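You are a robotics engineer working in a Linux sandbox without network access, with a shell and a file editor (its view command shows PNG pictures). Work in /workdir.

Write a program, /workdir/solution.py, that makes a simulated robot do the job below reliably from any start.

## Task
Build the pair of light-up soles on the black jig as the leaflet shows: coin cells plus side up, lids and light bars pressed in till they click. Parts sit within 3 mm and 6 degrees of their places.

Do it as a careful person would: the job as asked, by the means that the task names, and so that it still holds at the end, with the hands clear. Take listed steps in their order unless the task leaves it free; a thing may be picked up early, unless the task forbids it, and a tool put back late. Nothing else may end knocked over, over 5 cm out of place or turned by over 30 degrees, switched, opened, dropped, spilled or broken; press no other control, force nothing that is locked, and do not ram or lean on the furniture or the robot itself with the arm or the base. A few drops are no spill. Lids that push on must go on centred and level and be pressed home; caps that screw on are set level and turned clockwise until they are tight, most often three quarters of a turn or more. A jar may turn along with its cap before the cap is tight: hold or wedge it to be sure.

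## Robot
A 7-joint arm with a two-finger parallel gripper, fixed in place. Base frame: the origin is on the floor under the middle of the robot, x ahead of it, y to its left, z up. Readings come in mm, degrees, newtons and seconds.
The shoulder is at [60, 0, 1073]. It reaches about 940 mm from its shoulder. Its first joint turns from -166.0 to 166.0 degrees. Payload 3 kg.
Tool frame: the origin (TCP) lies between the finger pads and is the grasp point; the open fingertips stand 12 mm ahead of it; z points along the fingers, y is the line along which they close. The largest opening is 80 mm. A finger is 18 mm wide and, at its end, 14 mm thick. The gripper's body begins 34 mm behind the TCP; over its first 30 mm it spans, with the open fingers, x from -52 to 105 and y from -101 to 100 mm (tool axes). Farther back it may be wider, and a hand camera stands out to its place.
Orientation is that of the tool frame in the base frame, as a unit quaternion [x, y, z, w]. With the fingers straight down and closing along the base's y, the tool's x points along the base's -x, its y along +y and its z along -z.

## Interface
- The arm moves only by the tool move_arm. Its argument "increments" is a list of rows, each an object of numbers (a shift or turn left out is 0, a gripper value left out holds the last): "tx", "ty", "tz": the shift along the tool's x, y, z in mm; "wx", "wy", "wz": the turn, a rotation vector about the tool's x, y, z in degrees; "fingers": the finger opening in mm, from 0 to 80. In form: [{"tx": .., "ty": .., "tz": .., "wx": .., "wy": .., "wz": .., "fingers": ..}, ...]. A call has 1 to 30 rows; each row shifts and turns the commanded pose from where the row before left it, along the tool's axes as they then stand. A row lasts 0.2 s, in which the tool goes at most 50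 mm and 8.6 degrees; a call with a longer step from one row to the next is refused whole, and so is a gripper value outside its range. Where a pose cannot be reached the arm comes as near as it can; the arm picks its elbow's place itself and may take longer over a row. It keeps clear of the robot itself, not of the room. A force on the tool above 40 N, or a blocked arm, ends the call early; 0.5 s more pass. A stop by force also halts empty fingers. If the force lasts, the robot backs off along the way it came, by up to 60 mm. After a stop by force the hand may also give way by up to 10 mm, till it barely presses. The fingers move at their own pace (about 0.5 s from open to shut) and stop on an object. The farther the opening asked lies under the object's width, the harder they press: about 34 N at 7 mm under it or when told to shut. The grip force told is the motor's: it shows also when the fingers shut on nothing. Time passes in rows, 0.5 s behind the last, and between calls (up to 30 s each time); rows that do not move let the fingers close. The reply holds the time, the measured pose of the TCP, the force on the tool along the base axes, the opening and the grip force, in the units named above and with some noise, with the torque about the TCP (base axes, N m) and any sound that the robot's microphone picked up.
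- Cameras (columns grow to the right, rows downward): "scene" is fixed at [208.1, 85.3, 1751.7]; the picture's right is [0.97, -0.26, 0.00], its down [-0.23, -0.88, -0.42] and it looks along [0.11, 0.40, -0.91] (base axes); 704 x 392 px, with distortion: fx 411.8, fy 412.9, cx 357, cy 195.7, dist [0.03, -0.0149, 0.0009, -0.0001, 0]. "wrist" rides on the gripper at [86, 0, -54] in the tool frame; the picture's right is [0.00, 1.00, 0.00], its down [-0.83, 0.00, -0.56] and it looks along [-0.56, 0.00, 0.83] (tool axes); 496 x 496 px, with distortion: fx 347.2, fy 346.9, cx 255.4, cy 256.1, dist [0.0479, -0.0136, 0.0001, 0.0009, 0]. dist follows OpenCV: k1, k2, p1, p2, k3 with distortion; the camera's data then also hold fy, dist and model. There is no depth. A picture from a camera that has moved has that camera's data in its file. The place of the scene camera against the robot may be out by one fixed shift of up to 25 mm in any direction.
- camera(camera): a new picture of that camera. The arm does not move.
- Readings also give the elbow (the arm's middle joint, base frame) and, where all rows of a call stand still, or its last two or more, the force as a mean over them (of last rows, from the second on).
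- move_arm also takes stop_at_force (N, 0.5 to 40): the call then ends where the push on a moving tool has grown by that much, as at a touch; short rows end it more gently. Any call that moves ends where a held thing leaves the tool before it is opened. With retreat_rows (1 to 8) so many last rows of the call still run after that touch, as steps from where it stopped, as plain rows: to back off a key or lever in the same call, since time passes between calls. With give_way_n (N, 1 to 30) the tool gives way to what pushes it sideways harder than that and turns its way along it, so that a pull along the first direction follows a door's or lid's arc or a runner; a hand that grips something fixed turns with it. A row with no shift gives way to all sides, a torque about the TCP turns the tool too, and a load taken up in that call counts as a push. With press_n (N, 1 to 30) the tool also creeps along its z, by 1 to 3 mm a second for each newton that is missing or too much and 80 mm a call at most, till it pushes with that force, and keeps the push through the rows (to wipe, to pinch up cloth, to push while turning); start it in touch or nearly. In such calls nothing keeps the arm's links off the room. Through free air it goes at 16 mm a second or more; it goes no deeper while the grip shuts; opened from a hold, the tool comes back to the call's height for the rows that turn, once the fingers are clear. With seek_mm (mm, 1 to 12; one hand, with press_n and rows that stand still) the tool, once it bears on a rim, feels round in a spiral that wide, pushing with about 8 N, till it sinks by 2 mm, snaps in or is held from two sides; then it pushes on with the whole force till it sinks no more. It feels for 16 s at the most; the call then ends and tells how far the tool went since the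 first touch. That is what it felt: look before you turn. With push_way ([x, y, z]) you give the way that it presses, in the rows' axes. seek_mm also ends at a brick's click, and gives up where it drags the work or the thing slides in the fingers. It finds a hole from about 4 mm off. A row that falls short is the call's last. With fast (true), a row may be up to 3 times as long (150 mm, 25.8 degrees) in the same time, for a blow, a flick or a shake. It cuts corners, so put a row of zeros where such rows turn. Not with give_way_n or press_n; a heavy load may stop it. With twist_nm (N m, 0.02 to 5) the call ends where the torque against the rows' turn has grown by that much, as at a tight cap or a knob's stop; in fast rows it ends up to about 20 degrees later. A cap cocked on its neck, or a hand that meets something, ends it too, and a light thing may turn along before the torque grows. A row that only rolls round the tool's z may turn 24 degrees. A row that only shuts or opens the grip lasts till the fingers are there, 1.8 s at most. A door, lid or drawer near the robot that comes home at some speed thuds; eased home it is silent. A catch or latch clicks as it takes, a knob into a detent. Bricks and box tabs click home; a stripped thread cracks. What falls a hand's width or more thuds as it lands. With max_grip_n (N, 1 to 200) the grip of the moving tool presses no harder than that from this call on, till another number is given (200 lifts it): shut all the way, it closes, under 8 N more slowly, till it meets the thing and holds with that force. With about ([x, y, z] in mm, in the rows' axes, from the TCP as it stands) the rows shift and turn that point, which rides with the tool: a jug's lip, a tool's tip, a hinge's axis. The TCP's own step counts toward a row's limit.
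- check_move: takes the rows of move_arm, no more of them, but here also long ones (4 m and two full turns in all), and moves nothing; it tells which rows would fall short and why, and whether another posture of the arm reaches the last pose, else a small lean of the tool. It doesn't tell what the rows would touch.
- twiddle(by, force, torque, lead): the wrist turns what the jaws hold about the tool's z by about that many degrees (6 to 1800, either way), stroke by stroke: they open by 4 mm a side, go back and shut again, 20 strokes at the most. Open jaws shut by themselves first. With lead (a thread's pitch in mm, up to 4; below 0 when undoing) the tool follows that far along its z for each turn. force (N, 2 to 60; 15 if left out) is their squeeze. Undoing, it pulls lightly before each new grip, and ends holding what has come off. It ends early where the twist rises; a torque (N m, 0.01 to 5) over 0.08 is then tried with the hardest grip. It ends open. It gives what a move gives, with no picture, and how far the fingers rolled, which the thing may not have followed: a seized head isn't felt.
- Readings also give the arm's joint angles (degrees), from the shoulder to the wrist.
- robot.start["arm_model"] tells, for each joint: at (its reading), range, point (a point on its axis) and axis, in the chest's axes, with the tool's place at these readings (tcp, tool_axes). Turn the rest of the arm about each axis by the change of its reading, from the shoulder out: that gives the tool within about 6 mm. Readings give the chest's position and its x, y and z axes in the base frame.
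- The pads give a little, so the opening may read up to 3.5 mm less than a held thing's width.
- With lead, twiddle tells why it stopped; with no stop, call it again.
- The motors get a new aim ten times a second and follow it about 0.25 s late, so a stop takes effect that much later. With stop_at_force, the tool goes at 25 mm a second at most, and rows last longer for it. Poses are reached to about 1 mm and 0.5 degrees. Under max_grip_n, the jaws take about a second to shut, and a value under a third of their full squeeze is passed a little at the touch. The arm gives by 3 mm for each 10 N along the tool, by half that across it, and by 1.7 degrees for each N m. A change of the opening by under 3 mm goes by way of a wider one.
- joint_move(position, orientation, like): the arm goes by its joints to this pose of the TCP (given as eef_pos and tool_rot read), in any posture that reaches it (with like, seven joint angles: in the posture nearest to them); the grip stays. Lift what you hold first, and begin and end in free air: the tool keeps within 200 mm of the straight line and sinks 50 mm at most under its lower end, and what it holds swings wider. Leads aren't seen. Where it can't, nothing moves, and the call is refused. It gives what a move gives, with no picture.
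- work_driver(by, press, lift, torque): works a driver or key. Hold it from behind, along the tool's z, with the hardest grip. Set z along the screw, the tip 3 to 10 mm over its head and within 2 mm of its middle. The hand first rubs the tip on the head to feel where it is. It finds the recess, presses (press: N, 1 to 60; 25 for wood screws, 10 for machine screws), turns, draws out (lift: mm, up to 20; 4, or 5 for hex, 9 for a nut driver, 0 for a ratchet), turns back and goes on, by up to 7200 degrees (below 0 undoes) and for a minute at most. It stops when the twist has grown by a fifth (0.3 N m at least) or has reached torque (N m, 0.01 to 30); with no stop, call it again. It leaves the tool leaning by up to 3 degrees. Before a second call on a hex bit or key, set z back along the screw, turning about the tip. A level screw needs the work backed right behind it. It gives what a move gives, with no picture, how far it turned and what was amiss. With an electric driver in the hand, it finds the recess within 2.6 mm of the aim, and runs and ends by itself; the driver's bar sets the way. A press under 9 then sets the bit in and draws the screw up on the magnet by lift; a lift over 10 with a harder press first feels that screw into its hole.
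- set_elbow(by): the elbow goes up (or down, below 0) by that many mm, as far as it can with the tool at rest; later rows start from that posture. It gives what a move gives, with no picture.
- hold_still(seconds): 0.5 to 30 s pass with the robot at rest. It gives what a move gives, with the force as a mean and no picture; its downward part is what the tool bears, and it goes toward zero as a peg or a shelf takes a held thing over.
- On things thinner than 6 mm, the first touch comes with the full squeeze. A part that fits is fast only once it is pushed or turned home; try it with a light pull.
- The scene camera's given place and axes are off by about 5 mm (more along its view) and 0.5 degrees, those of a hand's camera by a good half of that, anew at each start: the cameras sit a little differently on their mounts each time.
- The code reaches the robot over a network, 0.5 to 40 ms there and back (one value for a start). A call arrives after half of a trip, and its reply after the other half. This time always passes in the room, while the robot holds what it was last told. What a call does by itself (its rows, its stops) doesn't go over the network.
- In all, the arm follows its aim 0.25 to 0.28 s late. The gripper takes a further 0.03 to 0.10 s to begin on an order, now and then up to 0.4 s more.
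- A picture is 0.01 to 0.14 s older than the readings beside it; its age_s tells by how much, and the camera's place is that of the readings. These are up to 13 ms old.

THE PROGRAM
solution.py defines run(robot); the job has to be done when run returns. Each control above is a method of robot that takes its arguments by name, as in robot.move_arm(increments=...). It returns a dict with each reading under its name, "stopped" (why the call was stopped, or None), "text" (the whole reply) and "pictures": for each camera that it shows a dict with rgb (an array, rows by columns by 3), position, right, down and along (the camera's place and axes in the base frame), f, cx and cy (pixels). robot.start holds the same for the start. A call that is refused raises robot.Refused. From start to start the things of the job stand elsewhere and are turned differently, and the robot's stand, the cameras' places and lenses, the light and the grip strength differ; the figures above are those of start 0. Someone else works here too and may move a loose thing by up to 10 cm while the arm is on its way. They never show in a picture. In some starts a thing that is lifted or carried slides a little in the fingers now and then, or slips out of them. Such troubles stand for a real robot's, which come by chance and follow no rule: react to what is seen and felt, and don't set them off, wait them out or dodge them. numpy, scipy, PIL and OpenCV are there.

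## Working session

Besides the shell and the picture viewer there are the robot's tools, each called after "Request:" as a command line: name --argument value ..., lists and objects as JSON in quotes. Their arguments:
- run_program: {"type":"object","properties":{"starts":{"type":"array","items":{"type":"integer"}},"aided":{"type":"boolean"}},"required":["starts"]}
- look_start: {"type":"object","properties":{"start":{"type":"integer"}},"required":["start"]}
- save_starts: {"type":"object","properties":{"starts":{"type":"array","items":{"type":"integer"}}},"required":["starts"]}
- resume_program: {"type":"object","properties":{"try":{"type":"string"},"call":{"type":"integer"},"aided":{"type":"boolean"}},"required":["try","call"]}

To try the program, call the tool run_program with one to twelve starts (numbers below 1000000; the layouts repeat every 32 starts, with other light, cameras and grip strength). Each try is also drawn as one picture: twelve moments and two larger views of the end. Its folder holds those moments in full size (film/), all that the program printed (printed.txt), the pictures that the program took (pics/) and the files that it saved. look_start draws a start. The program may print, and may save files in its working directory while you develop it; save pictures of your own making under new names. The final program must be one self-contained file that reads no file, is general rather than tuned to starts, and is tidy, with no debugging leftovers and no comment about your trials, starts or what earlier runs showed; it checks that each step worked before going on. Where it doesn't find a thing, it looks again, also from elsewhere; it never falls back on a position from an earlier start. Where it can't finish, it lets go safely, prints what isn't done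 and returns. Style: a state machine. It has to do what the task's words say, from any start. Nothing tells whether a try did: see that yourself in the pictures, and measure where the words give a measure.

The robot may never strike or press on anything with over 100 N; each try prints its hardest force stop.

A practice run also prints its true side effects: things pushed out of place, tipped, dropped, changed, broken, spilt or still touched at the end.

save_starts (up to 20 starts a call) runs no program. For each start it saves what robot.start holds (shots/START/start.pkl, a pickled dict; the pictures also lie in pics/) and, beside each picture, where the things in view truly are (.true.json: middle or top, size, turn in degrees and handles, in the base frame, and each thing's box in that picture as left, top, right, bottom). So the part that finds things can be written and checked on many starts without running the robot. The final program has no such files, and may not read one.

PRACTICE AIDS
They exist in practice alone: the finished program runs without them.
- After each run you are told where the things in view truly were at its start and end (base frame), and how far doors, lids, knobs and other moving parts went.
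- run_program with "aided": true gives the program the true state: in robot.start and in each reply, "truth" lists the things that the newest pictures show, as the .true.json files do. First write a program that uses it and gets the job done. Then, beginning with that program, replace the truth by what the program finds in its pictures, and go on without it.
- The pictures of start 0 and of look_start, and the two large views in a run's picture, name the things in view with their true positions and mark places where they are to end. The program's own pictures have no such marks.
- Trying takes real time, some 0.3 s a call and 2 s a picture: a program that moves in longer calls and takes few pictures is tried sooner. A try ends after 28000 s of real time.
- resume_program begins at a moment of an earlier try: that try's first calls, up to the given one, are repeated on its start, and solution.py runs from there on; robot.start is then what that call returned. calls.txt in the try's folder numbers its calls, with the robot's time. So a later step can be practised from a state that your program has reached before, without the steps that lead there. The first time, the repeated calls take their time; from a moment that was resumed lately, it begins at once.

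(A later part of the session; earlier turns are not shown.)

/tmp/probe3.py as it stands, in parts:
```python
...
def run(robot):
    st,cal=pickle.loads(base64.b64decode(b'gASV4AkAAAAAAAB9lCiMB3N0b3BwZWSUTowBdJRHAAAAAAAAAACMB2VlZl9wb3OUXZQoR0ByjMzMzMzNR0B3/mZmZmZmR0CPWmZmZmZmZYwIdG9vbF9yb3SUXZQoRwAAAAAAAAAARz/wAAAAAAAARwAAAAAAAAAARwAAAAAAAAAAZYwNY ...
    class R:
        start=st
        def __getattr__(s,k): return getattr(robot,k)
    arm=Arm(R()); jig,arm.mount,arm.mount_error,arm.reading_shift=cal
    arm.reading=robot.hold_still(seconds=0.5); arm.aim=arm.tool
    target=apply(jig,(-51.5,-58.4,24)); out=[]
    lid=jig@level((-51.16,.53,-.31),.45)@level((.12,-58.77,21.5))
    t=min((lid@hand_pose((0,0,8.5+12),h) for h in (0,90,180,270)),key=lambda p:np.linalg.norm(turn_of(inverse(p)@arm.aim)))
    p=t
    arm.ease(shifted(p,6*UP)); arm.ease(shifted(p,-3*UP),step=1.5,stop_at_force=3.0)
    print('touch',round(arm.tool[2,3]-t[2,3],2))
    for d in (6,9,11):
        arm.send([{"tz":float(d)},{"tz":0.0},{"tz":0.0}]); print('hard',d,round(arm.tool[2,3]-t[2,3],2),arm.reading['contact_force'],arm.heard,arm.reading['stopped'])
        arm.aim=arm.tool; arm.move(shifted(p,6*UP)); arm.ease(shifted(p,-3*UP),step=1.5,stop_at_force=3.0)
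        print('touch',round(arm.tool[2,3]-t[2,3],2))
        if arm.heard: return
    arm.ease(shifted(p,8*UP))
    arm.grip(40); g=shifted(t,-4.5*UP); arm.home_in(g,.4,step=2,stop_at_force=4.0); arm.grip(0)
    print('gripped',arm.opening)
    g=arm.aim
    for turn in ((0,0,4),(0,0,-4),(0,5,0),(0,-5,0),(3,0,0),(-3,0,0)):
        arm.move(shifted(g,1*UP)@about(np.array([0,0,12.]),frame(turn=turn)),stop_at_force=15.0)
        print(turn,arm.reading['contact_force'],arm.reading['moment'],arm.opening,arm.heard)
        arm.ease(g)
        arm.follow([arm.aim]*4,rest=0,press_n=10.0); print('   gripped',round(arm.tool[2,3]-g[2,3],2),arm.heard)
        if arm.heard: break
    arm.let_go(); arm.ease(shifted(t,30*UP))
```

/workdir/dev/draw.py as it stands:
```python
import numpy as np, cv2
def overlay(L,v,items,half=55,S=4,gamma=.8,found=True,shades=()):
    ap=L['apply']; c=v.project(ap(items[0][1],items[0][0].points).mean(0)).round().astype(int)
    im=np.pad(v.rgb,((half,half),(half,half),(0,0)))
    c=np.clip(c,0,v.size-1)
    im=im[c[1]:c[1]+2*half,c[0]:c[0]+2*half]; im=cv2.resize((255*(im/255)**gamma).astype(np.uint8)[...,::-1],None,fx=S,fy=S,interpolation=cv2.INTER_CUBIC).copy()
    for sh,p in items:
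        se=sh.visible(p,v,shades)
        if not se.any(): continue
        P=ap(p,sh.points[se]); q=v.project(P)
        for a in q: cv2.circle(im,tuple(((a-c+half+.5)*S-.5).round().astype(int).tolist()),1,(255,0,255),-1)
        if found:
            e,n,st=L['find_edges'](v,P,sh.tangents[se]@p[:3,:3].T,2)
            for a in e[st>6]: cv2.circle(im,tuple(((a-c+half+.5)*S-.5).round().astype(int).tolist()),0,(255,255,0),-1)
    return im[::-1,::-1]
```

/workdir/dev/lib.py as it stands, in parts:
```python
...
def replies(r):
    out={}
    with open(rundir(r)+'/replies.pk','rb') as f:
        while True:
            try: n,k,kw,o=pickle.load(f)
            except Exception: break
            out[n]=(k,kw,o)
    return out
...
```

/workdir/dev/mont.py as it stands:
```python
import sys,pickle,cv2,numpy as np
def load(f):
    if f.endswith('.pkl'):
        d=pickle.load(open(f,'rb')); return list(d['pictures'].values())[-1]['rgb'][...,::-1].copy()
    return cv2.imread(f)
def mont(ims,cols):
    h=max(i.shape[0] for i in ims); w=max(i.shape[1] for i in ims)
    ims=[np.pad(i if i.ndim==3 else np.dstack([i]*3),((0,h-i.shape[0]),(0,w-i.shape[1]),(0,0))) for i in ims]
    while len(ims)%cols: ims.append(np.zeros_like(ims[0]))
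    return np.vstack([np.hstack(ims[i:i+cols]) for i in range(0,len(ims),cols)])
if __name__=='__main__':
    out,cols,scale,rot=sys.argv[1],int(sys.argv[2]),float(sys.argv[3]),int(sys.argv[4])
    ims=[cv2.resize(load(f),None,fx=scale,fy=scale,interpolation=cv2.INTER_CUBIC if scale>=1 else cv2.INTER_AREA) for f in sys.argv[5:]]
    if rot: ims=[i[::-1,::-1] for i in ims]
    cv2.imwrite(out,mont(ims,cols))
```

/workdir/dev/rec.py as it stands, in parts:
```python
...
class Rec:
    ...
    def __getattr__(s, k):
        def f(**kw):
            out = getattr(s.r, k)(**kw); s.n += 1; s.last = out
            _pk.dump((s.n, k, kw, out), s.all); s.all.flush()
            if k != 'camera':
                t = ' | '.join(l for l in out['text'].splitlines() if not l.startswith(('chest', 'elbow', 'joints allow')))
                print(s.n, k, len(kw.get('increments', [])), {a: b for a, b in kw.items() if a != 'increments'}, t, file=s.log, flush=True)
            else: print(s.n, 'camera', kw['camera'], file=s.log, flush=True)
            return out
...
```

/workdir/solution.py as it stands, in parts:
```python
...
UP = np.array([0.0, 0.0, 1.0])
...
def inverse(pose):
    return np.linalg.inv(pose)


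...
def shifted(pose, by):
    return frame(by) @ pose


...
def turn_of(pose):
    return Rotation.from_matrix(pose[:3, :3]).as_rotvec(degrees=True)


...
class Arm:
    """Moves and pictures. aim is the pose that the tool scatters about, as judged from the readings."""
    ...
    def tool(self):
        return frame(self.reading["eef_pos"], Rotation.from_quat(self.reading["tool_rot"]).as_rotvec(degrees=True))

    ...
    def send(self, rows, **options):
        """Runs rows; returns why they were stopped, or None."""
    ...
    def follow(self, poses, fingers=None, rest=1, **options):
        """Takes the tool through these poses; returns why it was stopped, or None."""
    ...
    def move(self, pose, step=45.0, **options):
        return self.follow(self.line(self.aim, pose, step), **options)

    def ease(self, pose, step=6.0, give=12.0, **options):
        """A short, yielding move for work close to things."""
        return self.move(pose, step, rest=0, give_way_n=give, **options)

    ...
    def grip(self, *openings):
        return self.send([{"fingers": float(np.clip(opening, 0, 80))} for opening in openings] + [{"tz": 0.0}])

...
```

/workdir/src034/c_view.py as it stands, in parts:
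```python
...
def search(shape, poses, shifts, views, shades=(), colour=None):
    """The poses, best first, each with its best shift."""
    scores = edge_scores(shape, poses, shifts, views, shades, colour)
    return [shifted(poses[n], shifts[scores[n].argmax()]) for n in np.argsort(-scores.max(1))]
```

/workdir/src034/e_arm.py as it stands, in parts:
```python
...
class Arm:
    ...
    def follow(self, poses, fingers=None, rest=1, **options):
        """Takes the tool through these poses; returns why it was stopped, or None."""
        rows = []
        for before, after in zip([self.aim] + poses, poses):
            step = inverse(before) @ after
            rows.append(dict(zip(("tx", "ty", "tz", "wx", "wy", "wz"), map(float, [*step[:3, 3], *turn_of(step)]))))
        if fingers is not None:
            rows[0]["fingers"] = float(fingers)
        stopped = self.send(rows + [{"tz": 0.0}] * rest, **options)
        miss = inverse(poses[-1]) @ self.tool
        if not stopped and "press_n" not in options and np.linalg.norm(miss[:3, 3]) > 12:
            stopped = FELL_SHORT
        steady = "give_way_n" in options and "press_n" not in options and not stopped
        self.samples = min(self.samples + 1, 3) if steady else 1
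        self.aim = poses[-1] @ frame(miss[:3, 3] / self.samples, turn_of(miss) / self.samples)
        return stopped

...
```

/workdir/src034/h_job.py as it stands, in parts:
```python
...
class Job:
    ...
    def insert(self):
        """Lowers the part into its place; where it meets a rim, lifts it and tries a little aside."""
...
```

```bash
cd /workdir && python - <<'E'
L=[l.split() for l in open('runs/034_start169/calls.txt')]
s=''.join('c' if l[3]=='camera' else 'm' if l[3]=='move_arm' else 'X' for l in L)
import re
for i in range(180,len(s),100): print(i+int(L[0][0]),s[i:i+100])
E
ls runs/034_start169/pics | tr '\n' ' ' | cut -c1-1500
python - <<'E'
head=open('/workdir/dev/probe_head.py').read()
body='''    p=t
    arm.ease(shifted(p,6*UP)); arm.ease(shifted(p,-3*UP),step=1.5,stop_at_force=3.0)
    print('touch',round(arm.tool[2,3]-t[2,3],2))
    for k in range(2):
        for d in (8,3,2,1,1,1,1):
            arm.send([{"tz":float(d)},{"tz":0.0},{"tz":0.0}]); f=np.linalg.norm(arm.reading['contact_force']); print('hard',d,round(arm.tool[2,3]-t[2,3],2),round(f,1),arm.heard,arm.reading['stopped'])
            if f>36 or arm.heard or arm.reading['stopped']: break
        arm.reading=robot.hold_still(seconds=5); print('held',round(arm.tool[2,3]-t[2,3],2),arm.reading.get('heard'))
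        arm.aim=arm.tool; arm.move(shifted(p,16*UP)); arm.ease(shifted(p,-3*UP),step=1.5,stop_at_force=3.0)
        print('touch',round(arm.tool[2,3]-t[2,3],2))
        if arm.heard: return
'''
open('/tmp/probe3.py','w').write(head+body)
E
cat src/*.py /tmp/probe3.py | grep -v '^ *note(' > solution.py
```

```text
181 mmmmmmmmmmmcmmmmmcmmmmcmmcmcmmmmmmcmmmmmmcmcmcmcmcmcmcmmmmcmcmmmmmmmmcmmmmmmmcmmmmmmmmmmcmmmmmmcmcmc
281 mcmcmcmcmmmmmcmcmmcmcmmmmmmcmmmmmmmcmmmmmmmmcmmmmmmmmmcmmmmmmmmmmcmmmmmmmmmcmmmmmmmmmmcmmmmcmmmmmmcm
381 mmmmmmcmmmmmmmmmmmcmmmmcmmmmmmmmmmmmmcmcmcmcmmmmcmmcmcmmmmmmmmmmmmmmmcmmmmmmcmcmcmcmcmcmcmmmmcmcmmmm
481 mmmcmmmmmmcmcmcmcmcmcmcmmmmcmcmmmmcmmmmmmmmmcmmmmmmmcmmmmmmmcmmcmmcmmmmcmmmmmmmmcmmmmmmmmmmcmmcmmmmc
581 mmmmmmmmmmmcmmmmmmmmmmmcmcmcmcmmmmcmmcmcmmmmmmmmmmmmcmmmmmmcmcmcmcmcmcmcmmmmcmcmmmmmmmmmmmmmmmmmmcmm
681 mmmmcmcmcmcmcmcmcmmmmcmcmmmmmmmmmmmmcmmmmmmcmcmcmcmcmcmcmmmmcmcmmmmmmmmcmmmmmmcmmmmmmmmmmcmmmmmmmmmc
781 mmmmmmcmcmcmcmcmcmcmmmmcmcmmmmmmmmcmmmmmcmmmmcmmcmcmmmmmmcmmmmmcmmmmcmmcmcmmmmmmmmmmmcmmmmmcmmmmcmmc
881 mcmmmmmcmmmmmcmmmmcmmcmcmmmmmcmmmmmcmmmmcmmcmcmmmmmmmmcmmmmmcmmmmcmmcmcmmmmmmmmmmmcmmmmmcmmmmcmmcmcm
981 mmmmmcmmmmmcmcmmmmmmmmmmmmmmcmc
000_scene.json 000_scene.png 000_wrist.json 000_wrist.png 005_wrist.json 005_wrist.png 007_wrist.json 007_wrist.png 009_wrist.json 009_wrist.png 012_wrist.json 012_wrist.png 014_wrist.json 014_wrist.png 016_wrist.json 016_wrist.png 019_wrist.json 019_wrist.png 021_wrist.json 021_wrist.png 023_wrist.json 023_wrist.png 026_wrist.json 026_wrist.png 028_wrist.json 028_wrist.png 031_wrist.json 031_wrist.png 033_wrist.json 033_wrist.png 035_wrist.json 035_wrist.png 038_wrist.json 038_wrist.png 040_wrist.json 040_wrist.png 043_wrist.json 043_wrist.png 049_wrist.json 049_wrist.png 052_wrist.json 052_wrist.png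 055_wrist.json 055_wrist.png 071_wrist.json 071_wrist.png 078_wrist.json 078_wrist.png 084_wrist.json 084_wrist.png 088_wrist.json 088_wrist.png 090_wrist.json 090_wrist.png 098_wrist.json 098_wrist.png 1002_wrist.json 1002_wrist.png 1005_wrist.json 1005_wrist.png 1007_wrist.json 1007_wrist.png 1019_wrist.json 1019_wrist.png 1025_wrist.json 1025_wrist.png 1030_wrist.json 1030_wrist.png 1033_wrist.json 1033_wrist.png 1035_wrist.json 1035_wrist.png 1043_wrist.json 1043_wrist.png 1049_wrist.json 1049_wrist.png 1051_wrist.json 1051_wrist.png 1066_wrist.json 1066_wrist.png 1068_wrist.json 1068_wrist.png 106_wrist.json 106_wrist.png 111_wrist.json 111_wrist.png 115_wrist.json 115_wrist.png 117_wrist.json 117_wrist.png 129_wrist.json 129_wrist.png 136_wrist.json 136_wrist.png 142_wrist.json 142_wrist.png 145_wrist.json 145_wrist.png 148_wrist.json 148_wrist.png 161_wrist.json 161_wrist
```

Request:
resume_program --try "034_start169" --call 220

```text
start 169: the program ran to its end; ended at 301 s after 23 calls; force stops 0; side effects: ls lid r is still touched; picture: runs/042_start169/film.png
truly, at the start (base frame, mm): left trainer sole middle [312.0, 597.0, 751.0], turned -42.0 degrees; battery case middle [229.0, 431.0, 748.0], turned 92.0 degrees; coin cell middle [245.0, 700.0, 759.0], turned -43.0 degrees; forefoot pad middle [202.0, 607.0, 746.0], turned 10.0 degrees; right trainer sole middle [583.0, 326.0, 751.0], turned -37.0 degrees; battery case middle [388.0, 260.0, 748.0], turned -25.0 degrees; coin cell middle [681.0, 299.0, 759.0], turned -35.0 degrees; forefoot pad middle [484.0, 228.0, 746.0], turned -105.0 degrees; light bar middle [186.0, 537.0, 746.0], turned 178.0 degrees; light bar middle [148.0, 507.0, 746.0], turned 45.0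 degrees; battery lid middle [76.0, 532.0, 744.0], turned 11.0 degrees; light bar middle [441.0, 179.0, 746.0], turned 133.0 degrees; light bar middle [516.0, 119.0, 746.0], turned 65.0 degrees; battery lid middle [265.0, 365.0, 744.0], turned -176.0 degrees; parts board middle [245.0, 700.0, 748.0], turned -43.0 degrees; small top block middle [43.0, 603.0, 757.0], turned -42.0 degrees
truly, at the end (base frame, mm): left trainer sole middle [414.0, 494.0, 761.0], turned -44.0 degrees; battery case middle [373.0, 452.0, 767.0], turned 135.0 degrees; forefoot pad middle [202.0, 607.0, 746.0], turned 10.0 degrees; right trainer sole middle [486.0, 420.0, 761.0], turned -44.0 degrees; battery case middle [446.0, 378.0, 767.0], turned -44.0 degrees; coin cell middle [446.0, 378.0, 772.0], turned -40.0 degrees; forefoot pad middle [484.0, 228.0, 746.0], turned -105.0 degrees; light bar middle [186.0, 537.0, 746.0], turned 178.0 degrees; light bar middle [148.0, 507.0, 746.0], turned 45.0 degrees; battery lid middle [76.0, 532.0, 744.0], turned 11.0 degrees; light bar middle [441.0, 179.0, 746.0], turned 133.0 degrees; light bar middle [516.0, 119.0, 746.0], turned 65.0 degrees; battery lid middle [373.0, 452.0, 776.0], turned 136.0 degrees; light-up sole leaflet middle [700.0, 570.0, 873.0], turned -46.0 degrees; large top block middle [113.0, 673.0, 759.0], turned -43.0 degrees; parts board middle [681.0, 299.0, 748.0], turned -35.0 degrees
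touch 0.38
hard 8 -0.32 16.1  None
hard 3 -0.42 22.7  None
hard 2 -0.52 28.0  None
hard 1 -0.52 31.3  None
hard 1 -0.62 33.6  None
hard 1 -0.52 35.4  None
hard 1 -0.52 35.4  None
held -0.52 None
touch 0.28
hard 8 -0.42 16.9  None
hard 3 -0.52 24.9  None
hard 2 -0.52 30.8  None
hard 1 -0.72 31.4  None
hard 1 -0.72 30.0  None
hard 1 -0.72 33.3  None
hard 1 -0.72 36.4  None
held -0.72 None
touch 0.18
```

```bash
cd /workdir; ls runs/034_start169/pics/*.png | sed 's/.*\///;s/_wrist.png//' | sort -n | tr '\n' ' '; cat dev/show.py
```

```text
000 000_scene.png 005 007 009 012 014 016 019 021 023 026 028 031 033 035 038 040 043 049 052 055 071 078 084 088 090 098 106 111 115 117 129 136 142 145 148 161 168 174 178 180 188 195 202 205 207 220 227 232 235 237 245 253 255 257 259 261 263 266 271 273 282 291 302 310 312 314 316 319 321 323 329 331 334 336 344 352 361 372 383 394 405 410 418 426 438 443 458 460 462 465 470 473 475 492 499 501 503 505 507 509 511 517 519 527 534 536 538 541 543 545 547 552 554 559 569 578 586 589 592 597 606 618 621 626 638 651 653 655 657 662 665 667 681 688 690 692 694 696 698 700 705 707 727 734 736 738 740 742 744 746 752 754 767 774 776 778 780 782 784 787 792 794 803 810 821 831 839 841 843 845 847 849 851 856 858 867 874 879 882 884 891 897 902 905 907 920 926 931 934 936 942 948 953 957 959 965 971 976 979 981 990 997 1002 1005 1007 1019 1025 1030 1033 1035 1043 1049 1051 1066 1068 import sys; sys.path.insert(0,'/workdir/dev')
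from lib import *
# show.py out cols scale crop(r0,r1,c0,c1 or all) 014s0:n,n,n ...
out,cols,scale,crop=sys.argv[1],int(sys.argv[2]),float(sys.argv[3]),sys.argv[4]
ims=[]
for a in sys.argv[5:]:
    r,ns=a.split(':'); R=replies(f'/workdir/runs/{r.replace("s","_start")}')
    for n in ns.split(','):
        im=list(R[int(n)][2]['pictures'].values())[-1]['rgb'][::-1,::-1,::-1]
        if crop!='all': r0,r1,c0,c1=map(int,crop.split(',')); im=im[r0:r1,c0:c1]
        im=cv2.resize(im,None,fx=scale,fy=scale,interpolation=cv2.INTER_CUBIC if scale>1 else cv2.INTER_AREA); cv2.putText(im,f'{r}:{n}',(3,14),0,.45,(0,0,255)); ims.append(im)
cv2.imwrite(f'/workdir/pics/{out}.png',mont(ims,cols))
```

```bash
cd /workdir && cat > /tmp/m.py <<'E'
import cv2,numpy as np,sys
ns=[int(a) for a in sys.argv[1].split(',')]
r0,r1,c0,c1=map(int,sys.argv[2].split(',')); sc=float(sys.argv[3]); cols=int(sys.argv[4])
ims=[]
for n in ns:
    im=cv2.imread(f'/workdir/runs/034_start169/pics/{n:03d}_wrist.png')[::-1,::-1][r0:r1,c0:c1]
    im=cv2.resize(im,None,fx=sc,fy=sc,interpolation=cv2.INTER_CUBIC); cv2.putText(im,str(n),(3,14),0,.5,(0,0,255)); ims.append(im)
while len(ims)%cols: ims.append(0*ims[0])
cv2.imwrite('/workdir/pics/m169.png',np.vstack([np.hstack(ims[i:i+cols]) for i in range(0,len(ims),cols)]))
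E
python /tmp/m.py 178,180,188,195,202,205,207,220,227,232,235,237,245,253,255 180,440,120,380 1.3 5
```

```text
(no output)
```

View /workdir/pics/m169.png

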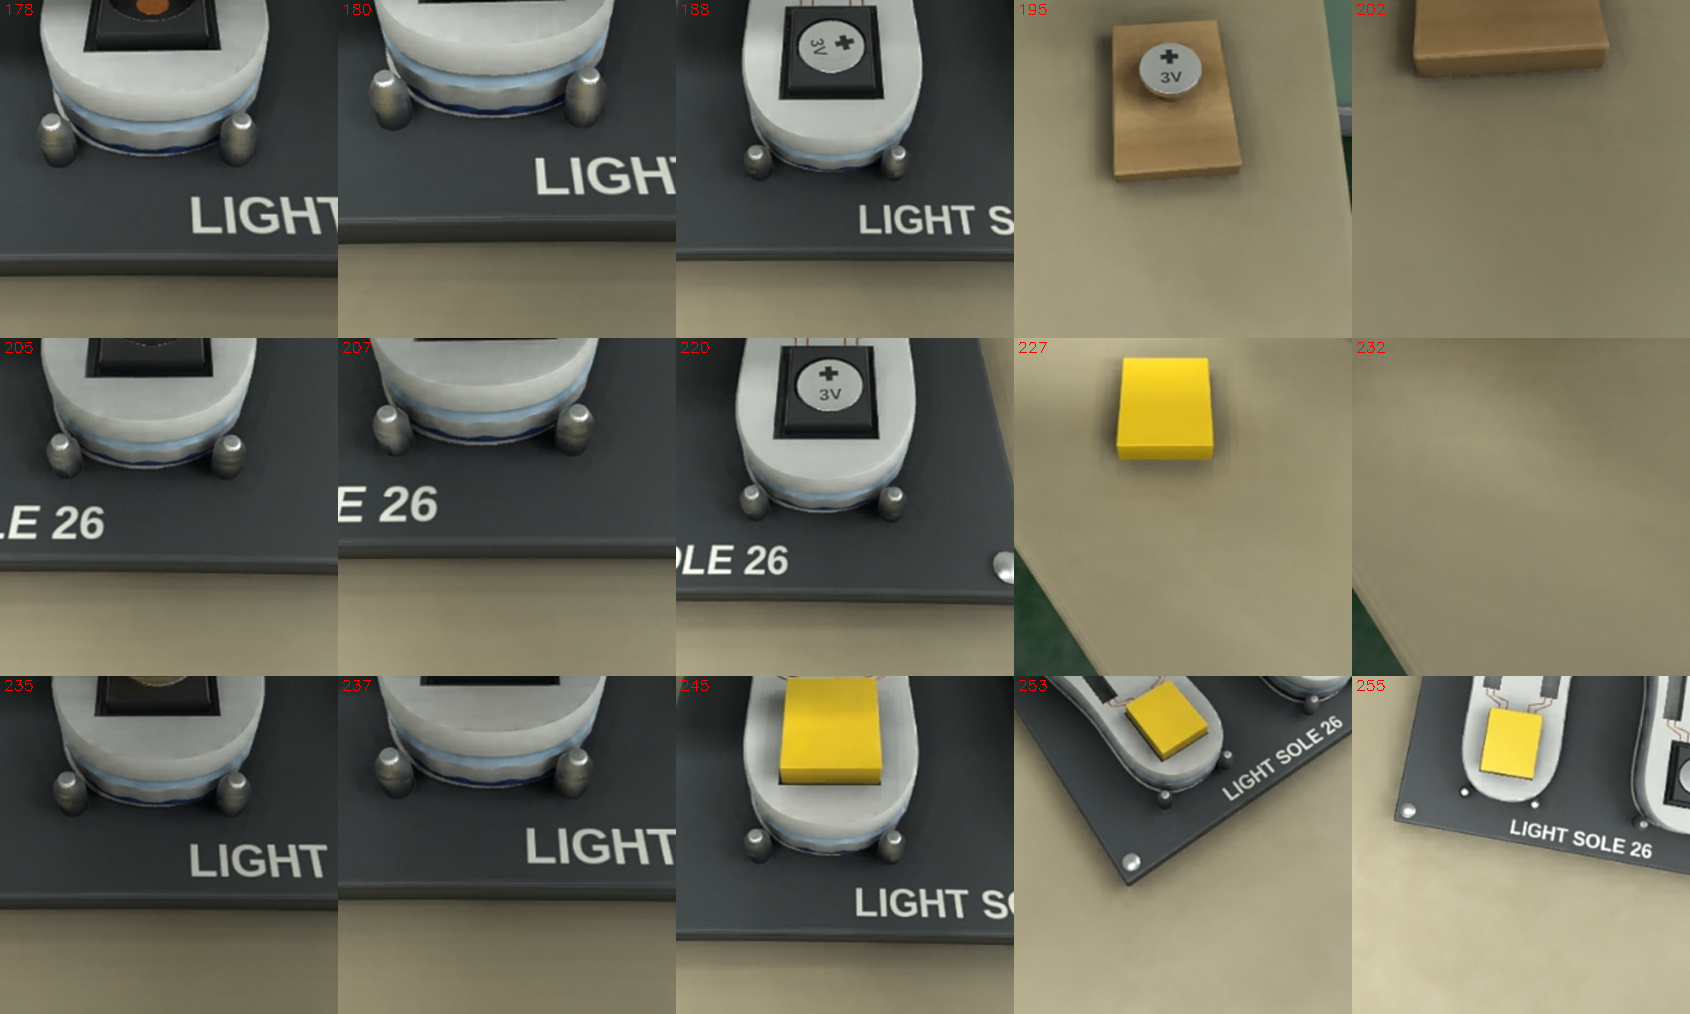

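```bash
cd /workdir && python /tmp/m.py 618,621,626,638,651,662,665,667,681,705,707,727,752,754,767,792,794,803,810,821,831,856,858,867 0,330,100,400 0.9 6
```

```text
(no output)
```

View /workdir/pics/m169.png

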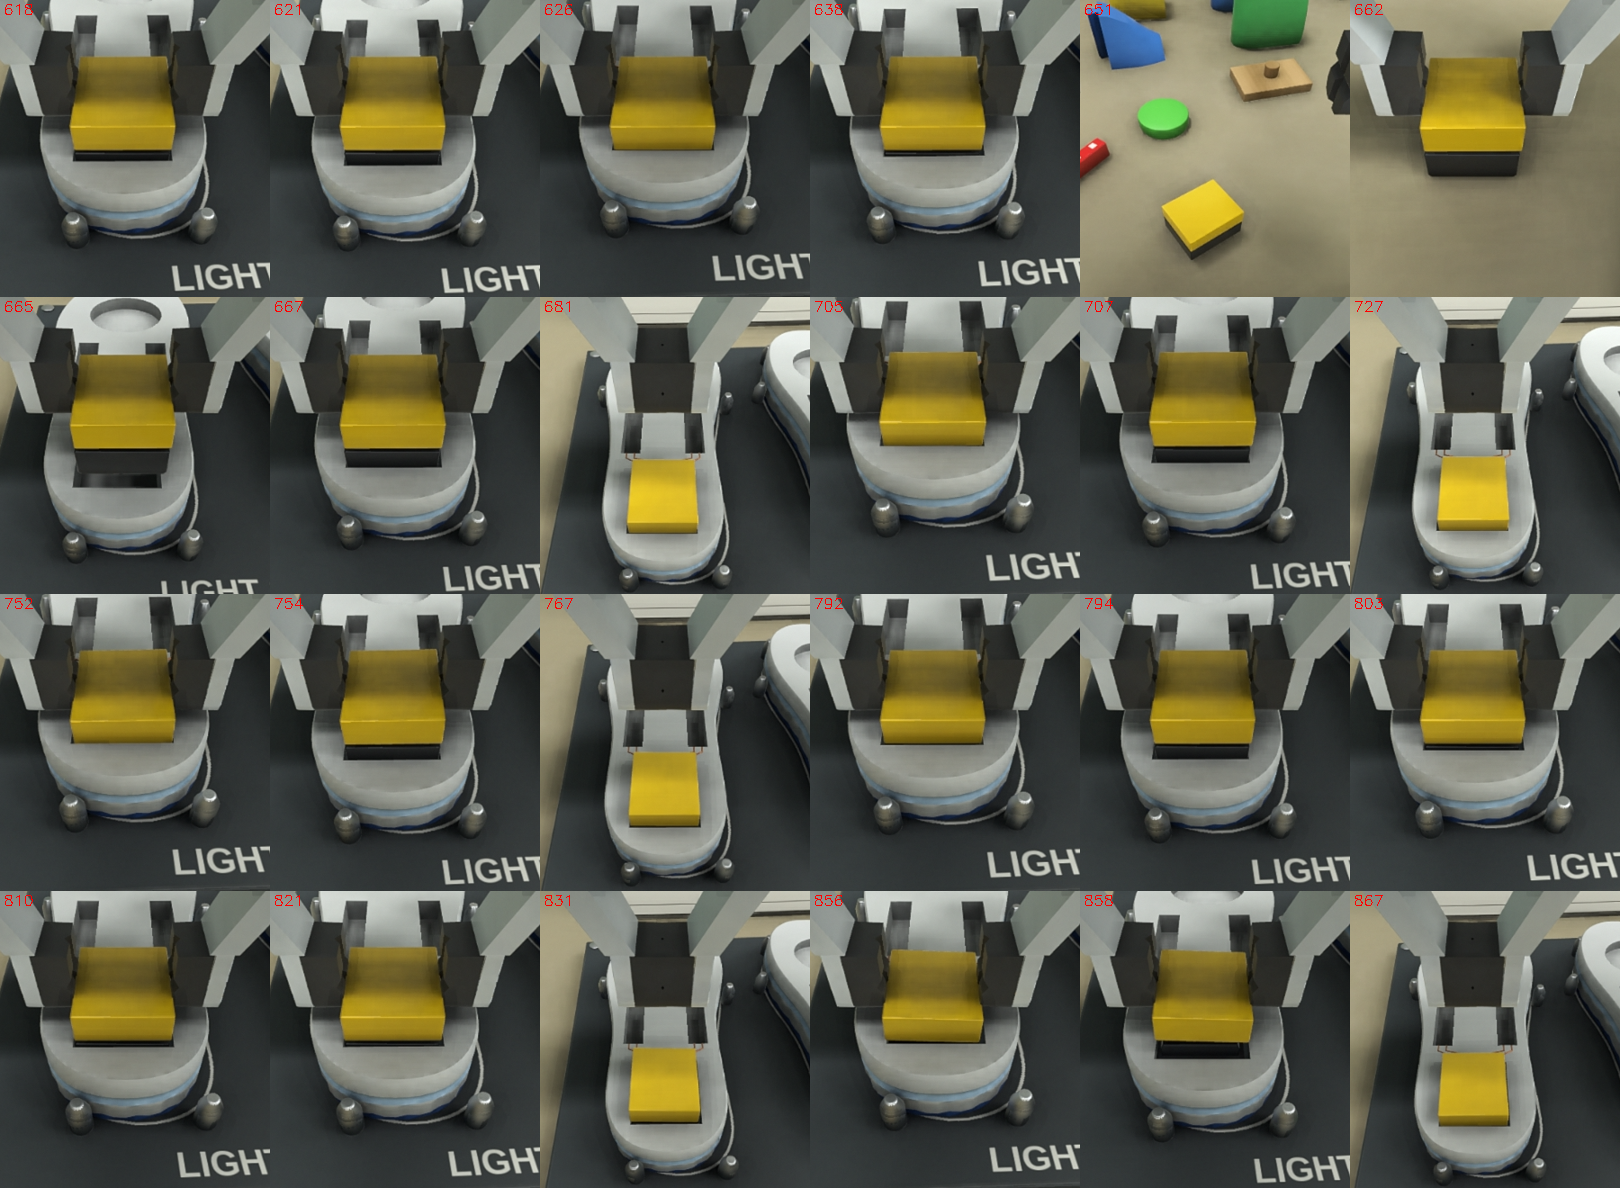

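```bash
cd /workdir && for r in 036 037 038 039 040; do echo "== $r"; head -c 700 runs/${r}_start169/printed.txt; head -1 runs/${r}_start169/calls.txt; wc -l < runs/${r}_start169/calls.txt; tail -12 runs/${r}_start169/solution.py | cut -c1-260 | tail -8; done
```

```text
== 036
1 1.1 s move_arm
232
    arm.reading=robot.hold_still(seconds=0.5); arm.aim=arm.tool
    target=apply(jig,(-51.5,-58.4,24)); out=[]
    arm.move(shifted(arm.aim,40*UP),fingers=80)
    for turn,slant,d in ((0,15,135),(-85,58,125),(0,60,125),(90,58,125),(170,58,125)):
        p=arm.view_pose(target,yaw_of(jig)+90+turn,slant,d)
        arm.follow(arm.arc(arm.aim,p)); r=robot.camera(camera="wrist"); v=arm.correct(View(r['pictures']['wrist'],opening=80))
        out.append((r['pictures']['wrist'],v.pose,v.tool,r.get('truth')))
    pickle.dump(out,open('probe.pk','wb'))
== 037
12 [372.8, 451.1, 792.0] [-2.3, -3.9, 11.8] None 
25 [372.9, 451.3, 791.9] [-6.3, -7.4, 24.9] None 
25 long [373.0, 451.8, 791.9] [-3.9, -5.6, 25.9] None 
30 [373.0, 452.1, 791.8] [-5.2, -5.9, 29.0] None 
12 [372.9, 452.0, 792.1] [0.4, -0.9, 10.3] None 
tw+ [372.8, 452.0, 792.1] [-0.5, -1.9, 13.1] None 
tw- [372.9, 452.0, 792.1] [-0.3, -2.2, 11.9] None 
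tw0 [373.0, 452.2, 792.2] [0.4, -1.0, 11.1] None 
x+ [373.1, 452.0, 792.1] [-0.6, 0.9, 11.8] None 
x- [373.4, 452.1, 792.1] [-3.2, -0.8, 13.2] None 
x0 [373.3, 452.0, 792.1] [-0.2, -0.9, 10.1] None 
y+ [373.3, 452.0, 792.1] [-1.4, -1.4, 13.0] None 
y- [373.4, 451.9, 792.1] [-2.3, 0.0, 12.5] None 
y0 [373.5, 451.9, 792.1] [-1.3, -0.7, 11.7] No1 1.1 s move_arm
232
    still=[{'tz':0.0}]*4
    for name,rows,k in (('12',still,dict(press_n=12)),('25',still,dict(press_n=25)),('25 long',still*3,dict(press_n=25)),('30',still*2,dict(press_n=30)),
        ('12',still,dict(press_n=12)),
        ('tw+',[{'wz':1.5}]*2,dict(press_n=12)),('tw-',[{'wz':-1.5}]*4,dict(press_n=12)),('tw0',[{'wz':1.5}]*2,dict(press_n=12)),
        ('x+',[{'tx':.5}]*2,dict(press_n=12)),('x-',[{'tx':-.5}]*4,dict(press_n=12)),('x0',[{'tx':.5}]*2,dict(press_n=12)),
        ('y+',[{'ty':.5}]*2,dict(press_n=12)),('y-',[{'ty':-.5}]*4,dict(press_n=12)),('y0',[{'ty':.5}]*2,dict(press_n=12))):
        if go(name,rows,**k): break
    go('up',[{'tz':-8.0}]*2)
== 038
None None
28.3 
1 [0.4, 1.1, -0.2] 
2 [0.2, -0.3, 0.1] 
3 [-1.4, 0.5, -0.3] 
5 [-0.1, -0.1, 0.1] 
8 [-0.5, -0.8, 0.3] 
1 1.1 s move_arm
245
    print(arm.home_in(shifted(t,8*UP),.4,step=4,stop_at_force=4.0),arm.ease(t,step=2,stop_at_force=4.0)); arm.grip(0); print(arm.opening,arm.heard)
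    for z in (1,2,3,5,8): arm.ease(shifted(t,z*UP)); print(z,arm.reading['contact_force'],arm.heard)
    arm.ease(shifted(t,30*UP)); p=shifted(t,jig[:3,:3]@(-110,-40,30)); arm.move(p); arm.ease(shifted(p,-70*UP),step=3,stop_at_force=3.0); arm.let_go(); arm.move(shifted(p,40*UP),fingers=80)
    for turn,slant,d in ((0,2,135),(-85,25,125),(0,30,125),(90,25,125),(150,25,125)):
        p=arm.view_pose(target,yaw_of(jig)+90+turn,slant,d)
        arm.follow(arm.arc(arm.aim,p)); r=robot.camera(camera="wrist"); v=arm.correct(View(r['pictures']['wrist'],opening=80))
        out.append((r['pictures']['wrist'],v.pose,v.tool,r.get('truth')))
    pickle.dump(out,open('probe.pk','wb'))
== 039
0 20 12.0 -0.42 
0 20 25.0 -0.72 
0 -20 12.0 -0.42 
0 -20 25.0 -0.52 
22 0 12.0 -0.42 
22 0 25.0 -0.72 
-22 0 12.0 -0.12 
-22 0 25.0 -0.52 
0 0 12.0 -0.22 
0 0 25.0 -0.52 
gripped 5.0 -0.92 
gripped 10.0 -1.02 
gripped 20.0 -1.22 
1 1.1 s move_arm
257
        for f in (12.0,25.0):
            arm.follow([arm.aim]*4,rest=0,press_n=f); print(x,y,f,round(arm.tool[2,3]-t[2,3],2),arm.heard)
        arm.ease(shifted(p,6*UP))
        if arm.heard: return
    arm.grip(40); t=shifted(t,-5.5*UP); arm.home_in(t,.4,step=2,stop_at_force=4.0); arm.grip(0)
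    for f in (5.0,10.0,20.0):
        arm.follow([arm.aim]*4,rest=0,press_n=f); print('gripped',f,round(arm.tool[2,3]-t[2,3],2),arm.heard)
    arm.let_go(); arm.ease(shifted(t,30*UP))
== 040
t: 254.8
eef_pos: [372.4, 451.0, 786.1]
tool_rot: [-0.386, 0.923, -0.001, 0.003]
contact_force: [-0.3, 0.6, 1.6]
moment: [0.03, 0.0, 0.02]
opening: 28.2
finger_force: 22.0
joint angles: [43.0, 29.9, 11.0, 126.1, -14.0, 24.9, 19.9]
elbow: [216.7, 168.7, 1306.8]
joints allow a turn about the tool's z of: [150.0, -260.0]
chest position: [0.0, 0.2, 1073.0]
chest axes: [[1.0, 0.0, 0.0], [0.0, 1.0, 0.0], [0.0, 0.0, 1.0]]
1 1.1 s move_arm
211
def run(robot):
    print(robot.start['text'][:900])
```

```bash
cd /workdir && python - <<'E'
head=open('/workdir/dev/probe_head.py').read()
body='''    g=arm.aim
    print('start',(inverse(lid)@arm.tool)[:3,3].round(2),turn_of(inverse(t)@arm.tool).round(2))
    for f in (3.0,6.0,10.0,15.0):
        arm.follow([arm.aim]*4,rest=0,press_n=f); print('gripped',f,(inverse(lid)@arm.tool)[:3,3].round(2),arm.reading['contact_force'],arm.heard)
        if arm.heard: break
    for z in (1,2,3,5,8,20): arm.ease(shifted(g,z*UP)); print(z,arm.reading['contact_force'],arm.heard)
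    robot.camera(camera="wrist")
'''
open('/tmp/probe3.py','w').write(head+body)
E
cat src/*.py /tmp/probe3.py | grep -v '^ *note(' > solution.py
```

```text
(no output)
```

Request:
resume_program --try "034_start169" --call 211

```text
start 169: the program ran to its end; ended at 262 s after 9 calls; force stops 0; side effects: ls lid r is still touched; picture: runs/043_start169/film.png
truly, at the start (base frame, mm): left trainer sole middle [312.0, 597.0, 751.0], turned -42.0 degrees; battery case middle [229.0, 431.0, 748.0], turned 92.0 degrees; coin cell middle [245.0, 700.0, 759.0], turned -43.0 degrees; forefoot pad middle [202.0, 607.0, 746.0], turned 10.0 degrees; right trainer sole middle [583.0, 326.0, 751.0], turned -37.0 degrees; battery case middle [388.0, 260.0, 748.0], turned -25.0 degrees; coin cell middle [681.0, 299.0, 759.0], turned -35.0 degrees; forefoot pad middle [484.0, 228.0, 746.0], turned -105.0 degrees; light bar middle [186.0, 537.0, 746.0], turned 178.0 degrees; light bar middle [148.0, 507.0, 746.0], turned 45.0 degrees; battery lid middle [76.0, 532.0, 744.0], turned 11.0 degrees; light bar middle [441.0, 179.0, 746.0], turned 133.0 degrees; light bar middle [516.0, 119.0, 746.0], turned 65.0 degrees; battery lid middle [265.0, 365.0, 744.0], turned -176.0 degrees; parts board middle [245.0, 700.0, 748.0], turned -43.0 degrees; small top block middle [43.0, 603.0, 757.0], turned -42.0 degrees
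truly, at the end (base frame, mm): left trainer sole middle [413.0, 493.0, 761.0], turned -45.0 degrees; battery case middle [372.0, 451.0, 787.0], turned 135.0 degrees; forefoot pad middle [202.0, 607.0, 746.0], turned 10.0 degrees; right trainer sole middle [486.0, 420.0, 761.0], turned -44.0 degrees; battery case middle [446.0, 378.0, 767.0], turned -44.0 degrees; coin cell middle [446.0, 378.0, 772.0], turned -40.0 degrees; forefoot pad middle [484.0, 228.0, 746.0], turned -105.0 degrees; light bar middle [186.0, 537.0, 746.0], turned 178.0 degrees; light bar middle [148.0, 507.0, 746.0], turned 45.0 degrees; battery lid middle [76.0, 532.0, 744.0], turned 11.0 degrees; light bar middle [441.0, 179.0, 746.0], turned 133.0 degrees; light bar middle [516.0, 119.0, 746.0], turned 65.0 degrees; battery lid middle [372.0, 451.0, 795.0], turned 135.0 degrees; parts board middle [245.0, 700.0, 748.0], turned -43.0 degrees; light-up sole leaflet middle [700.0, 570.0, 873.0], turned -46.0 degrees; large top block middle [113.0, 673.0, 759.0], turned -43.0 degrees
start [ 0.1  -0.35 14.28] [ 0.24 -0.27  0.1 ]
gripped 3.0 [-0.18 -0.21 13.38] [-0.1, -0.5, 2.8] snap
1 [0.3, 0.0, -0.6] snap
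2 [-0.4, 0.4, 0.0] snap
3 [0.9, -0.3, -0.4] snap
5 [-0.6, 0.8, 0.3] snap
8 [-0.4, 0.1, 0.5] snap
20 [0.8, -0.7, 0.5] snap
```

```bash
cd /workdir; python - <<'E'
head=open('/workdir/dev/probe_head.py').read()
head=head.replace("    arm=Arm(R())","    print({k:robot.start.get(k) for k in ('heard','eef_pos','contact_force','opening')})\n    arm=Arm(R())")
body='''    g=arm.aim
    print('start',(inverse(lid)@arm.tool)[:3,3].round(2),arm.reading.get('heard'))
    r=robot.camera(camera="wrist"); print([(x.get('name'),x.get('middle')) for x in r['truth'] if 'lid' in str(x.get('name')) or 'case' in str(x.get('name'))] if isinstance(r.get('truth'),list) else str(r.get('truth'))[:1500])
    arm.grip(0); print('regrip',arm.opening,arm.heard)
    for f in (3.0,6.0,10.0,15.0):
        arm.follow([arm.aim]*4,rest=0,press_n=f); print('gripped',f,(inverse(lid)@arm.tool)[:3,3].round(2),arm.reading['contact_force'],arm.heard)
        if arm.heard: break
'''
open('/tmp/probe3.py','w').write(head+body)
E
cat src/*.py /tmp/probe3.py | grep -v '^ *note(' > solution.py
```

```text
(no output)
```

Request:
resume_program --try "034_start169" --call 212 --aided true

```text
start 169: the program ran to its end; ended at 264 s after 7 calls; force stops 0; side effects: ls lid r is still touched; picture: runs/044_start169/film.png
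truly, at the start (base frame, mm): left trainer sole middle [312.0, 597.0, 751.0], turned -42.0 degrees; battery case middle [229.0, 431.0, 748.0], turned 92.0 degrees; coin cell middle [245.0, 700.0, 759.0], turned -43.0 degrees; forefoot pad middle [202.0, 607.0, 746.0], turned 10.0 degrees; right trainer sole middle [583.0, 326.0, 751.0], turned -37.0 degrees; battery case middle [388.0, 260.0, 748.0], turned -25.0 degrees; coin cell middle [681.0, 299.0, 759.0], turned -35.0 degrees; forefoot pad middle [484.0, 228.0, 746.0], turned -105.0 degrees; light bar middle [186.0, 537.0, 746.0], turned 178.0 degrees; light bar middle [148.0, 507.0, 746.0], turned 45.0 degrees; battery lid middle [76.0, 532.0, 744.0], turned 11.0 degrees; light bar middle [441.0, 179.0, 746.0], turned 133.0 degrees; light bar middle [516.0, 119.0, 746.0], turned 65.0 degrees; battery lid middle [265.0, 365.0, 744.0], turned -176.0 degrees; parts board middle [245.0, 700.0, 748.0], turned -43.0 degrees; small top block middle [43.0, 603.0, 757.0], turned -42.0 degrees
truly, at the end (base frame, mm): left trainer sole middle [414.0, 493.0, 761.0], turned -45.0 degrees; battery case middle [373.0, 452.0, 766.0], turned 135.0 degrees; forefoot pad middle [202.0, 607.0, 746.0], turned 10.0 degrees; right trainer sole middle [486.0, 420.0, 761.0], turned -44.0 degrees; battery case middle [446.0, 378.0, 767.0], turned -44.0 degrees; coin cell middle [446.0, 378.0, 772.0], turned -40.0 degrees; forefoot pad middle [484.0, 228.0, 746.0], turned -105.0 degrees; light bar middle [186.0, 537.0, 746.0], turned 178.0 degrees; light bar middle [148.0, 507.0, 746.0], turned 45.0 degrees; battery lid middle [76.0, 532.0, 744.0], turned 11.0 degrees; light bar middle [441.0, 179.0, 746.0], turned 133.0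 degrees; light bar middle [516.0, 119.0, 746.0], turned 65.0 degrees; battery lid middle [373.0, 452.0, 775.0], turned 136.0 degrees; light-up sole leaflet middle [700.0, 570.0, 873.0], turned -46.0 degrees; large top block middle [113.0, 673.0, 759.0], turned -43.0 degrees; parts board middle [681.0, 299.0, 748.0], turned -35.0 degrees
{'heard': 'snap', 'eef_pos': [372.4, 450.7, 785.2], 'contact_force': [0.0, 0.4, 0.0], 'opening': 37.2}
start [ 0.1  -0.5  13.38] None
[('battery case', None), ('battery case', None), ('battery lid', None), ('battery lid', None)]
regrip 28.6 
gripped 3.0 [ 0.03 -0.14 13.28] [-0.3, -0.9, 2.6] 
gripped 6.0 [-0.39 -0.14 13.18] [0.5, -0.4, 4.0] 
gripped 10.0 [-0.39  0.   12.98] [-1.9, -0.6, 9.1] 
gripped 15.0 [-0.32  0.21 12.88] [-2.5, -3.5, 14.0]
```

```bash
cd /workdir; python - <<'E'
import glob,re,collections
import numpy as np
D=collections.defaultdict(list)
for f in sorted(glob.glob('runs/0[23]*_start*/steps.txt')):
    if int(f[5:8])<21: continue
    name=None;down=None;first=True
    for l in open(f):
        if '==' in l: name=l.split('==')[1].strip().split(' in the')[0].split('[')[0].strip()
        if ' down ' in l and 'left' in l: down=l; first=True
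        m=re.search(r'pressed (\S+) (\S+) ?(\S*)',l)
        if m:
            D[name].append((float(m[2]),float(m[1]),'snap' in (down or ''),'snap' in l,f[5:-10]))
for k,v in D.items():
    p=np.array([x[0] for x in v]); print(k,len(v),np.percentile(p,[0,5,50,95,100]).round(2),'snap at insert',sum(x[2] for x in v),'by press',sum(x[3] for x in v))
    print('    ',[x for x in v if x[0]>0.55][:10])
E
grep -n -B3 -A8 "battery lid in the left" runs/033_start164/steps.txt | cut -c1-220 | head -40
```

```text
left sole 52 [-1.21 -0.63 -0.12  0.13  0.26] snap at insert 0 by press 0
     []
right sole 52 [-0.2  -0.2   0.    0.24  0.7 ] snap at insert 0 by press 0
     [(0.7, 4.0, False, False, '029_start140')]
battery case 102 [-0.3  -0.08  0.18  0.39  0.46] snap at insert 0 by press 0
     []
coin cell 96 [-1.95 -0.15  0.09  0.32  0.42] snap at insert 0 by press 0
     []
battery lid 94 [-0.27 -0.17  0.06  0.29  0.37] snap at insert 44 by press 94
     []
red light bar 95 [-0.72 -0.44 -0.2  -0.03  2.82] snap at insert 2 by press 91
     [(2.82, 12.0, False, False, '031_start150'), (2.42, 25.0, False, False, '031_start150')]
blue light bar 90 [-0.37 -0.31 -0.16  0.02  0.09] snap at insert 1 by press 90
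     []
forefoot pad 87 [-0.06 -0.01  0.18  0.38  0.48] snap at insert 0 by press 0
     []
83-228 track right sole 0.94 [-0.3 0.1] 0.12
84-228 track coin cell 1.00 [0.0 0.0] 0.00
85-231 pressed 4.00 0.18 
86:232 == battery lid in the left sole [438.7 -7.8 740.6] pitch 0.01 twist 97.33 width 28.90
87-234 track battery lid 1.00 [0.0 -0.3] 0.16
88-237 at [-0.0 0.2 0.7]
89-239 gripped battery lid 27.80 1.00 [0.1 -0.0 -0.7]
90-242 in hand battery lid [-0.0 -0.0 0.0] [-0.0 0.0 0.0]
91-242 track left sole 0.89 [0.1 -0.2] -0.13
92-244 in hand battery lid [-0.0 -0.0 -0.0] [0.0 -0.0 -0.0]
93-244 track left sole 0.84 [0.2 0.2] 0.03
94-254 down [-0.3 -0.0 1.2] left 0.82 False [0.5 0.5 1.4] 
--
197-463 track right sole 0.81 [-0.1 0.2] 0.02
198-463 final right sole [0.6 0.3]
199-463 track battery lid 0.99 [-0.3 0.7] 0.14
200:463 final battery lid in the left sole [-0.3 0.7]
201-463 track battery lid 1.00 [-0.1 0.4] 0.46
202-463 final battery lid in the right sole [-0.1 0.4]
203-463 track red light bar 0.97 [-0.1 0.1] 0.39
204-463 final red light bar in the left sole [-0.1 0.1]
205-463 track red light bar 0.92 [-0.0 0.2] -0.01
206-463 final red light bar in the right sole [-0.0 0.2]
207-463 track blue light bar 0.97 [-0.0 0.0] 0.01
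208-463 final blue light bar in the left sole [-0.0 0.0]
```

```bash
cd /workdir && cat dev/rec.py | head -40; python - <<'E'
import sys; sys.path.insert(0,'/workdir/dev')
from lib import *
import glob,collections
C=collections.Counter()
for f in sorted(glob.glob('/workdir/runs/0[123]*_start*/replies.pk')):
    d=f[:-11]
    if int(d.split('/')[-1][:3])<18: continue
    try: R=replies(d)
    except Exception as e: continue
    for i,r in enumerate(R):
        rep=r[2]
        if isinstance(rep,dict) and rep.get('heard'):
            k=r[1]
            inc=k.get('increments',[{}])
            kind='release' if 'fingers' in inc[0] and len(inc)==5 and 'tx' not in inc[0] else 'press' if 'press_n' in k else 'ease%s/%s'%(k.get('give_way_n'),k.get('stop_at_force'))
            C[(rep['heard'],kind,int(round(rep['opening']/9)))]+=1
            if kind=='release': print(d[-12:],i,rep['opening'])
for k,v in sorted(C.items()): print(k,v)
E
```

```text
import pickle as _pk
class Rec:
    """dev wrapper: logs calls and saves pictures"""
    def __init__(s, r):
        s.r = r; s.start = r.start; s.Refused = r.Refused; s.n = 0; s.log = open('log.txt', 'w'); s.all = open('replies.pk', 'wb')
        _pk.dump((0, 'start', {}, r.start), s.all)
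    def __getattr__(s, k):
        def f(**kw):
            out = getattr(s.r, k)(**kw); s.n += 1; s.last = out
            _pk.dump((s.n, k, kw, out), s.all); s.all.flush()
            if k != 'camera':
                t = ' | '.join(l for l in out['text'].splitlines() if not l.startswith(('chest', 'elbow', 'joints allow')))
                print(s.n, k, len(kw.get('increments', [])), {a: b for a, b in kw.items() if a != 'increments'}, t, file=s.log, flush=True)
            else: print(s.n, 'camera', kw['camera'], file=s.log, flush=True)
            return out
        return fTraceback (most recent call last):
  File "<stdin>", line 11, in <module>
TypeError: 'int' object is not subscriptable
```

```bash
cd /workdir && cat > /tmp/snap.py <<'E'
import sys; sys.path.insert(0,'/workdir/dev')
from lib import *
import glob,collections
C=collections.Counter()
for f in sorted(glob.glob('/workdir/runs/0[123]*_start*/replies.pk')):
    d=f[:-11]
    if int(d.split('/')[-1][:3])<18: continue
    try: R=replies(d)
    except Exception as e: continue
    for i,r in R.items():
        rep=r[2]
        if isinstance(rep,dict) and rep.get('heard'):
            k=r[1]
            inc=k.get('increments',[{}])
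            kind='release' if 'fingers' in inc[0] and len(inc)==5 and 'tx' not in inc[0] else 'press' if 'press_n' in k else 'ease%s/%s'%(k.get('give_way_n'),k.get('stop_at_force'))
            C[(rep['heard'],kind,int(round(rep['opening']/9)))]+=1
            if kind=='release' and 'snap' in rep['heard']: print(d[-12:],i,rep['opening'],R[i-1][2]['contact_force'],R[i-1][2]['eef_pos'][2],rep['eef_pos'][2])
for k,v in sorted(C.items()): print(k,v)
E
python /tmp/snap.py
```

```text
/018_start72 214 37.0 [-0.3, 0.4, 1.8] 786.4 785.5
/018_start79 297 36.6 [0.0, -0.1, 2.6] 788.1 786.7
/018_start84 256 37.3 [-0.7, -0.6, 2.8] 786.4 785.4
/019_start89 245 36.3 [0.9, -0.6, 1.9] 786.1 784.7
/019_start93 229 36.6 [-0.1, -0.2, 2.7] 786.5 785.2
/019_start94 222 36.5 [0.0, -0.4, 1.6] 786.3 785.8
/019_start95 234 36.1 [0.7, 0.2, 2.0] 786.2 785.0
021_start106 272 36.4 [-0.2, -1.1, 2.1] 785.8 785.1
021_start128 204 36.2 [0.6, 0.5, 1.3] 787.6 787.1
021_start133 243 37.4 [0.5, 0.2, 2.0] 786.5 785.8
022_start136 355 36.9 [-0.3, 0.3, 2.3] 786.3 785.4
022_start139 357 37.0 [0.7, -0.1, 0.8] 786.2 785.1
022_start139 413 37.4 [0.5, -0.4, 1.5] 786.2 784.7
029_start136 308 36.3 [0.0, 1.5, 1.8] 786.0 784.9
029_start141 343 43.2 [0.9, -0.6, 2.0] 786.2 784.7
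030_start134 651 37.0 [0.0, 0.1, 2.1] 786.3 785.3
030_start144 360 36.6 [0.0, 0.8, 2.2] 786.0 785.0
030_start145 326 37.1 [-0.7, 0.4, 1.0] 786.1 784.9
030_start146 280 37.4 [-0.3, 0.8, 1.7] 786.5 784.8
031_start140 345 36.7 [0.5, -0.5, 2.7] 785.9 785.3
031_start146 368 36.9 [-0.8, -0.1, 1.8] 786.2 785.4
031_start149 395 37.0 [0.8, 0.1, 0.9] 785.6 784.8
031_start149 445 37.1 [-0.3, 0.4, 2.3] 785.9 784.3
032_start155 265 36.0 [0.6, 0.5, 2.3] 786.2 784.3
032_start157 281 36.7 [-0.5, -0.6, 2.4] 785.9 785.2
033_start161 243 37.2 [0.2, 1.4, 1.5] 786.2 784.9
033_start163 251 37.2 [-0.4, 0.5, 1.3] 785.9 784.5
033_start166 267 43.7 [0.3, 0.7, 2.2] 787.2 785.7
('snap', 'ease12.0/3.0', 0) 276
('snap', 'ease2.0/5.0', 1) 3
('snap', 'ease2.0/5.0', 3) 53
('snap', 'ease2.0/5.0', 4) 4
('snap', 'press', 0) 5
('snap', 'release', 4) 26
('snap', 'release', 5) 2
```

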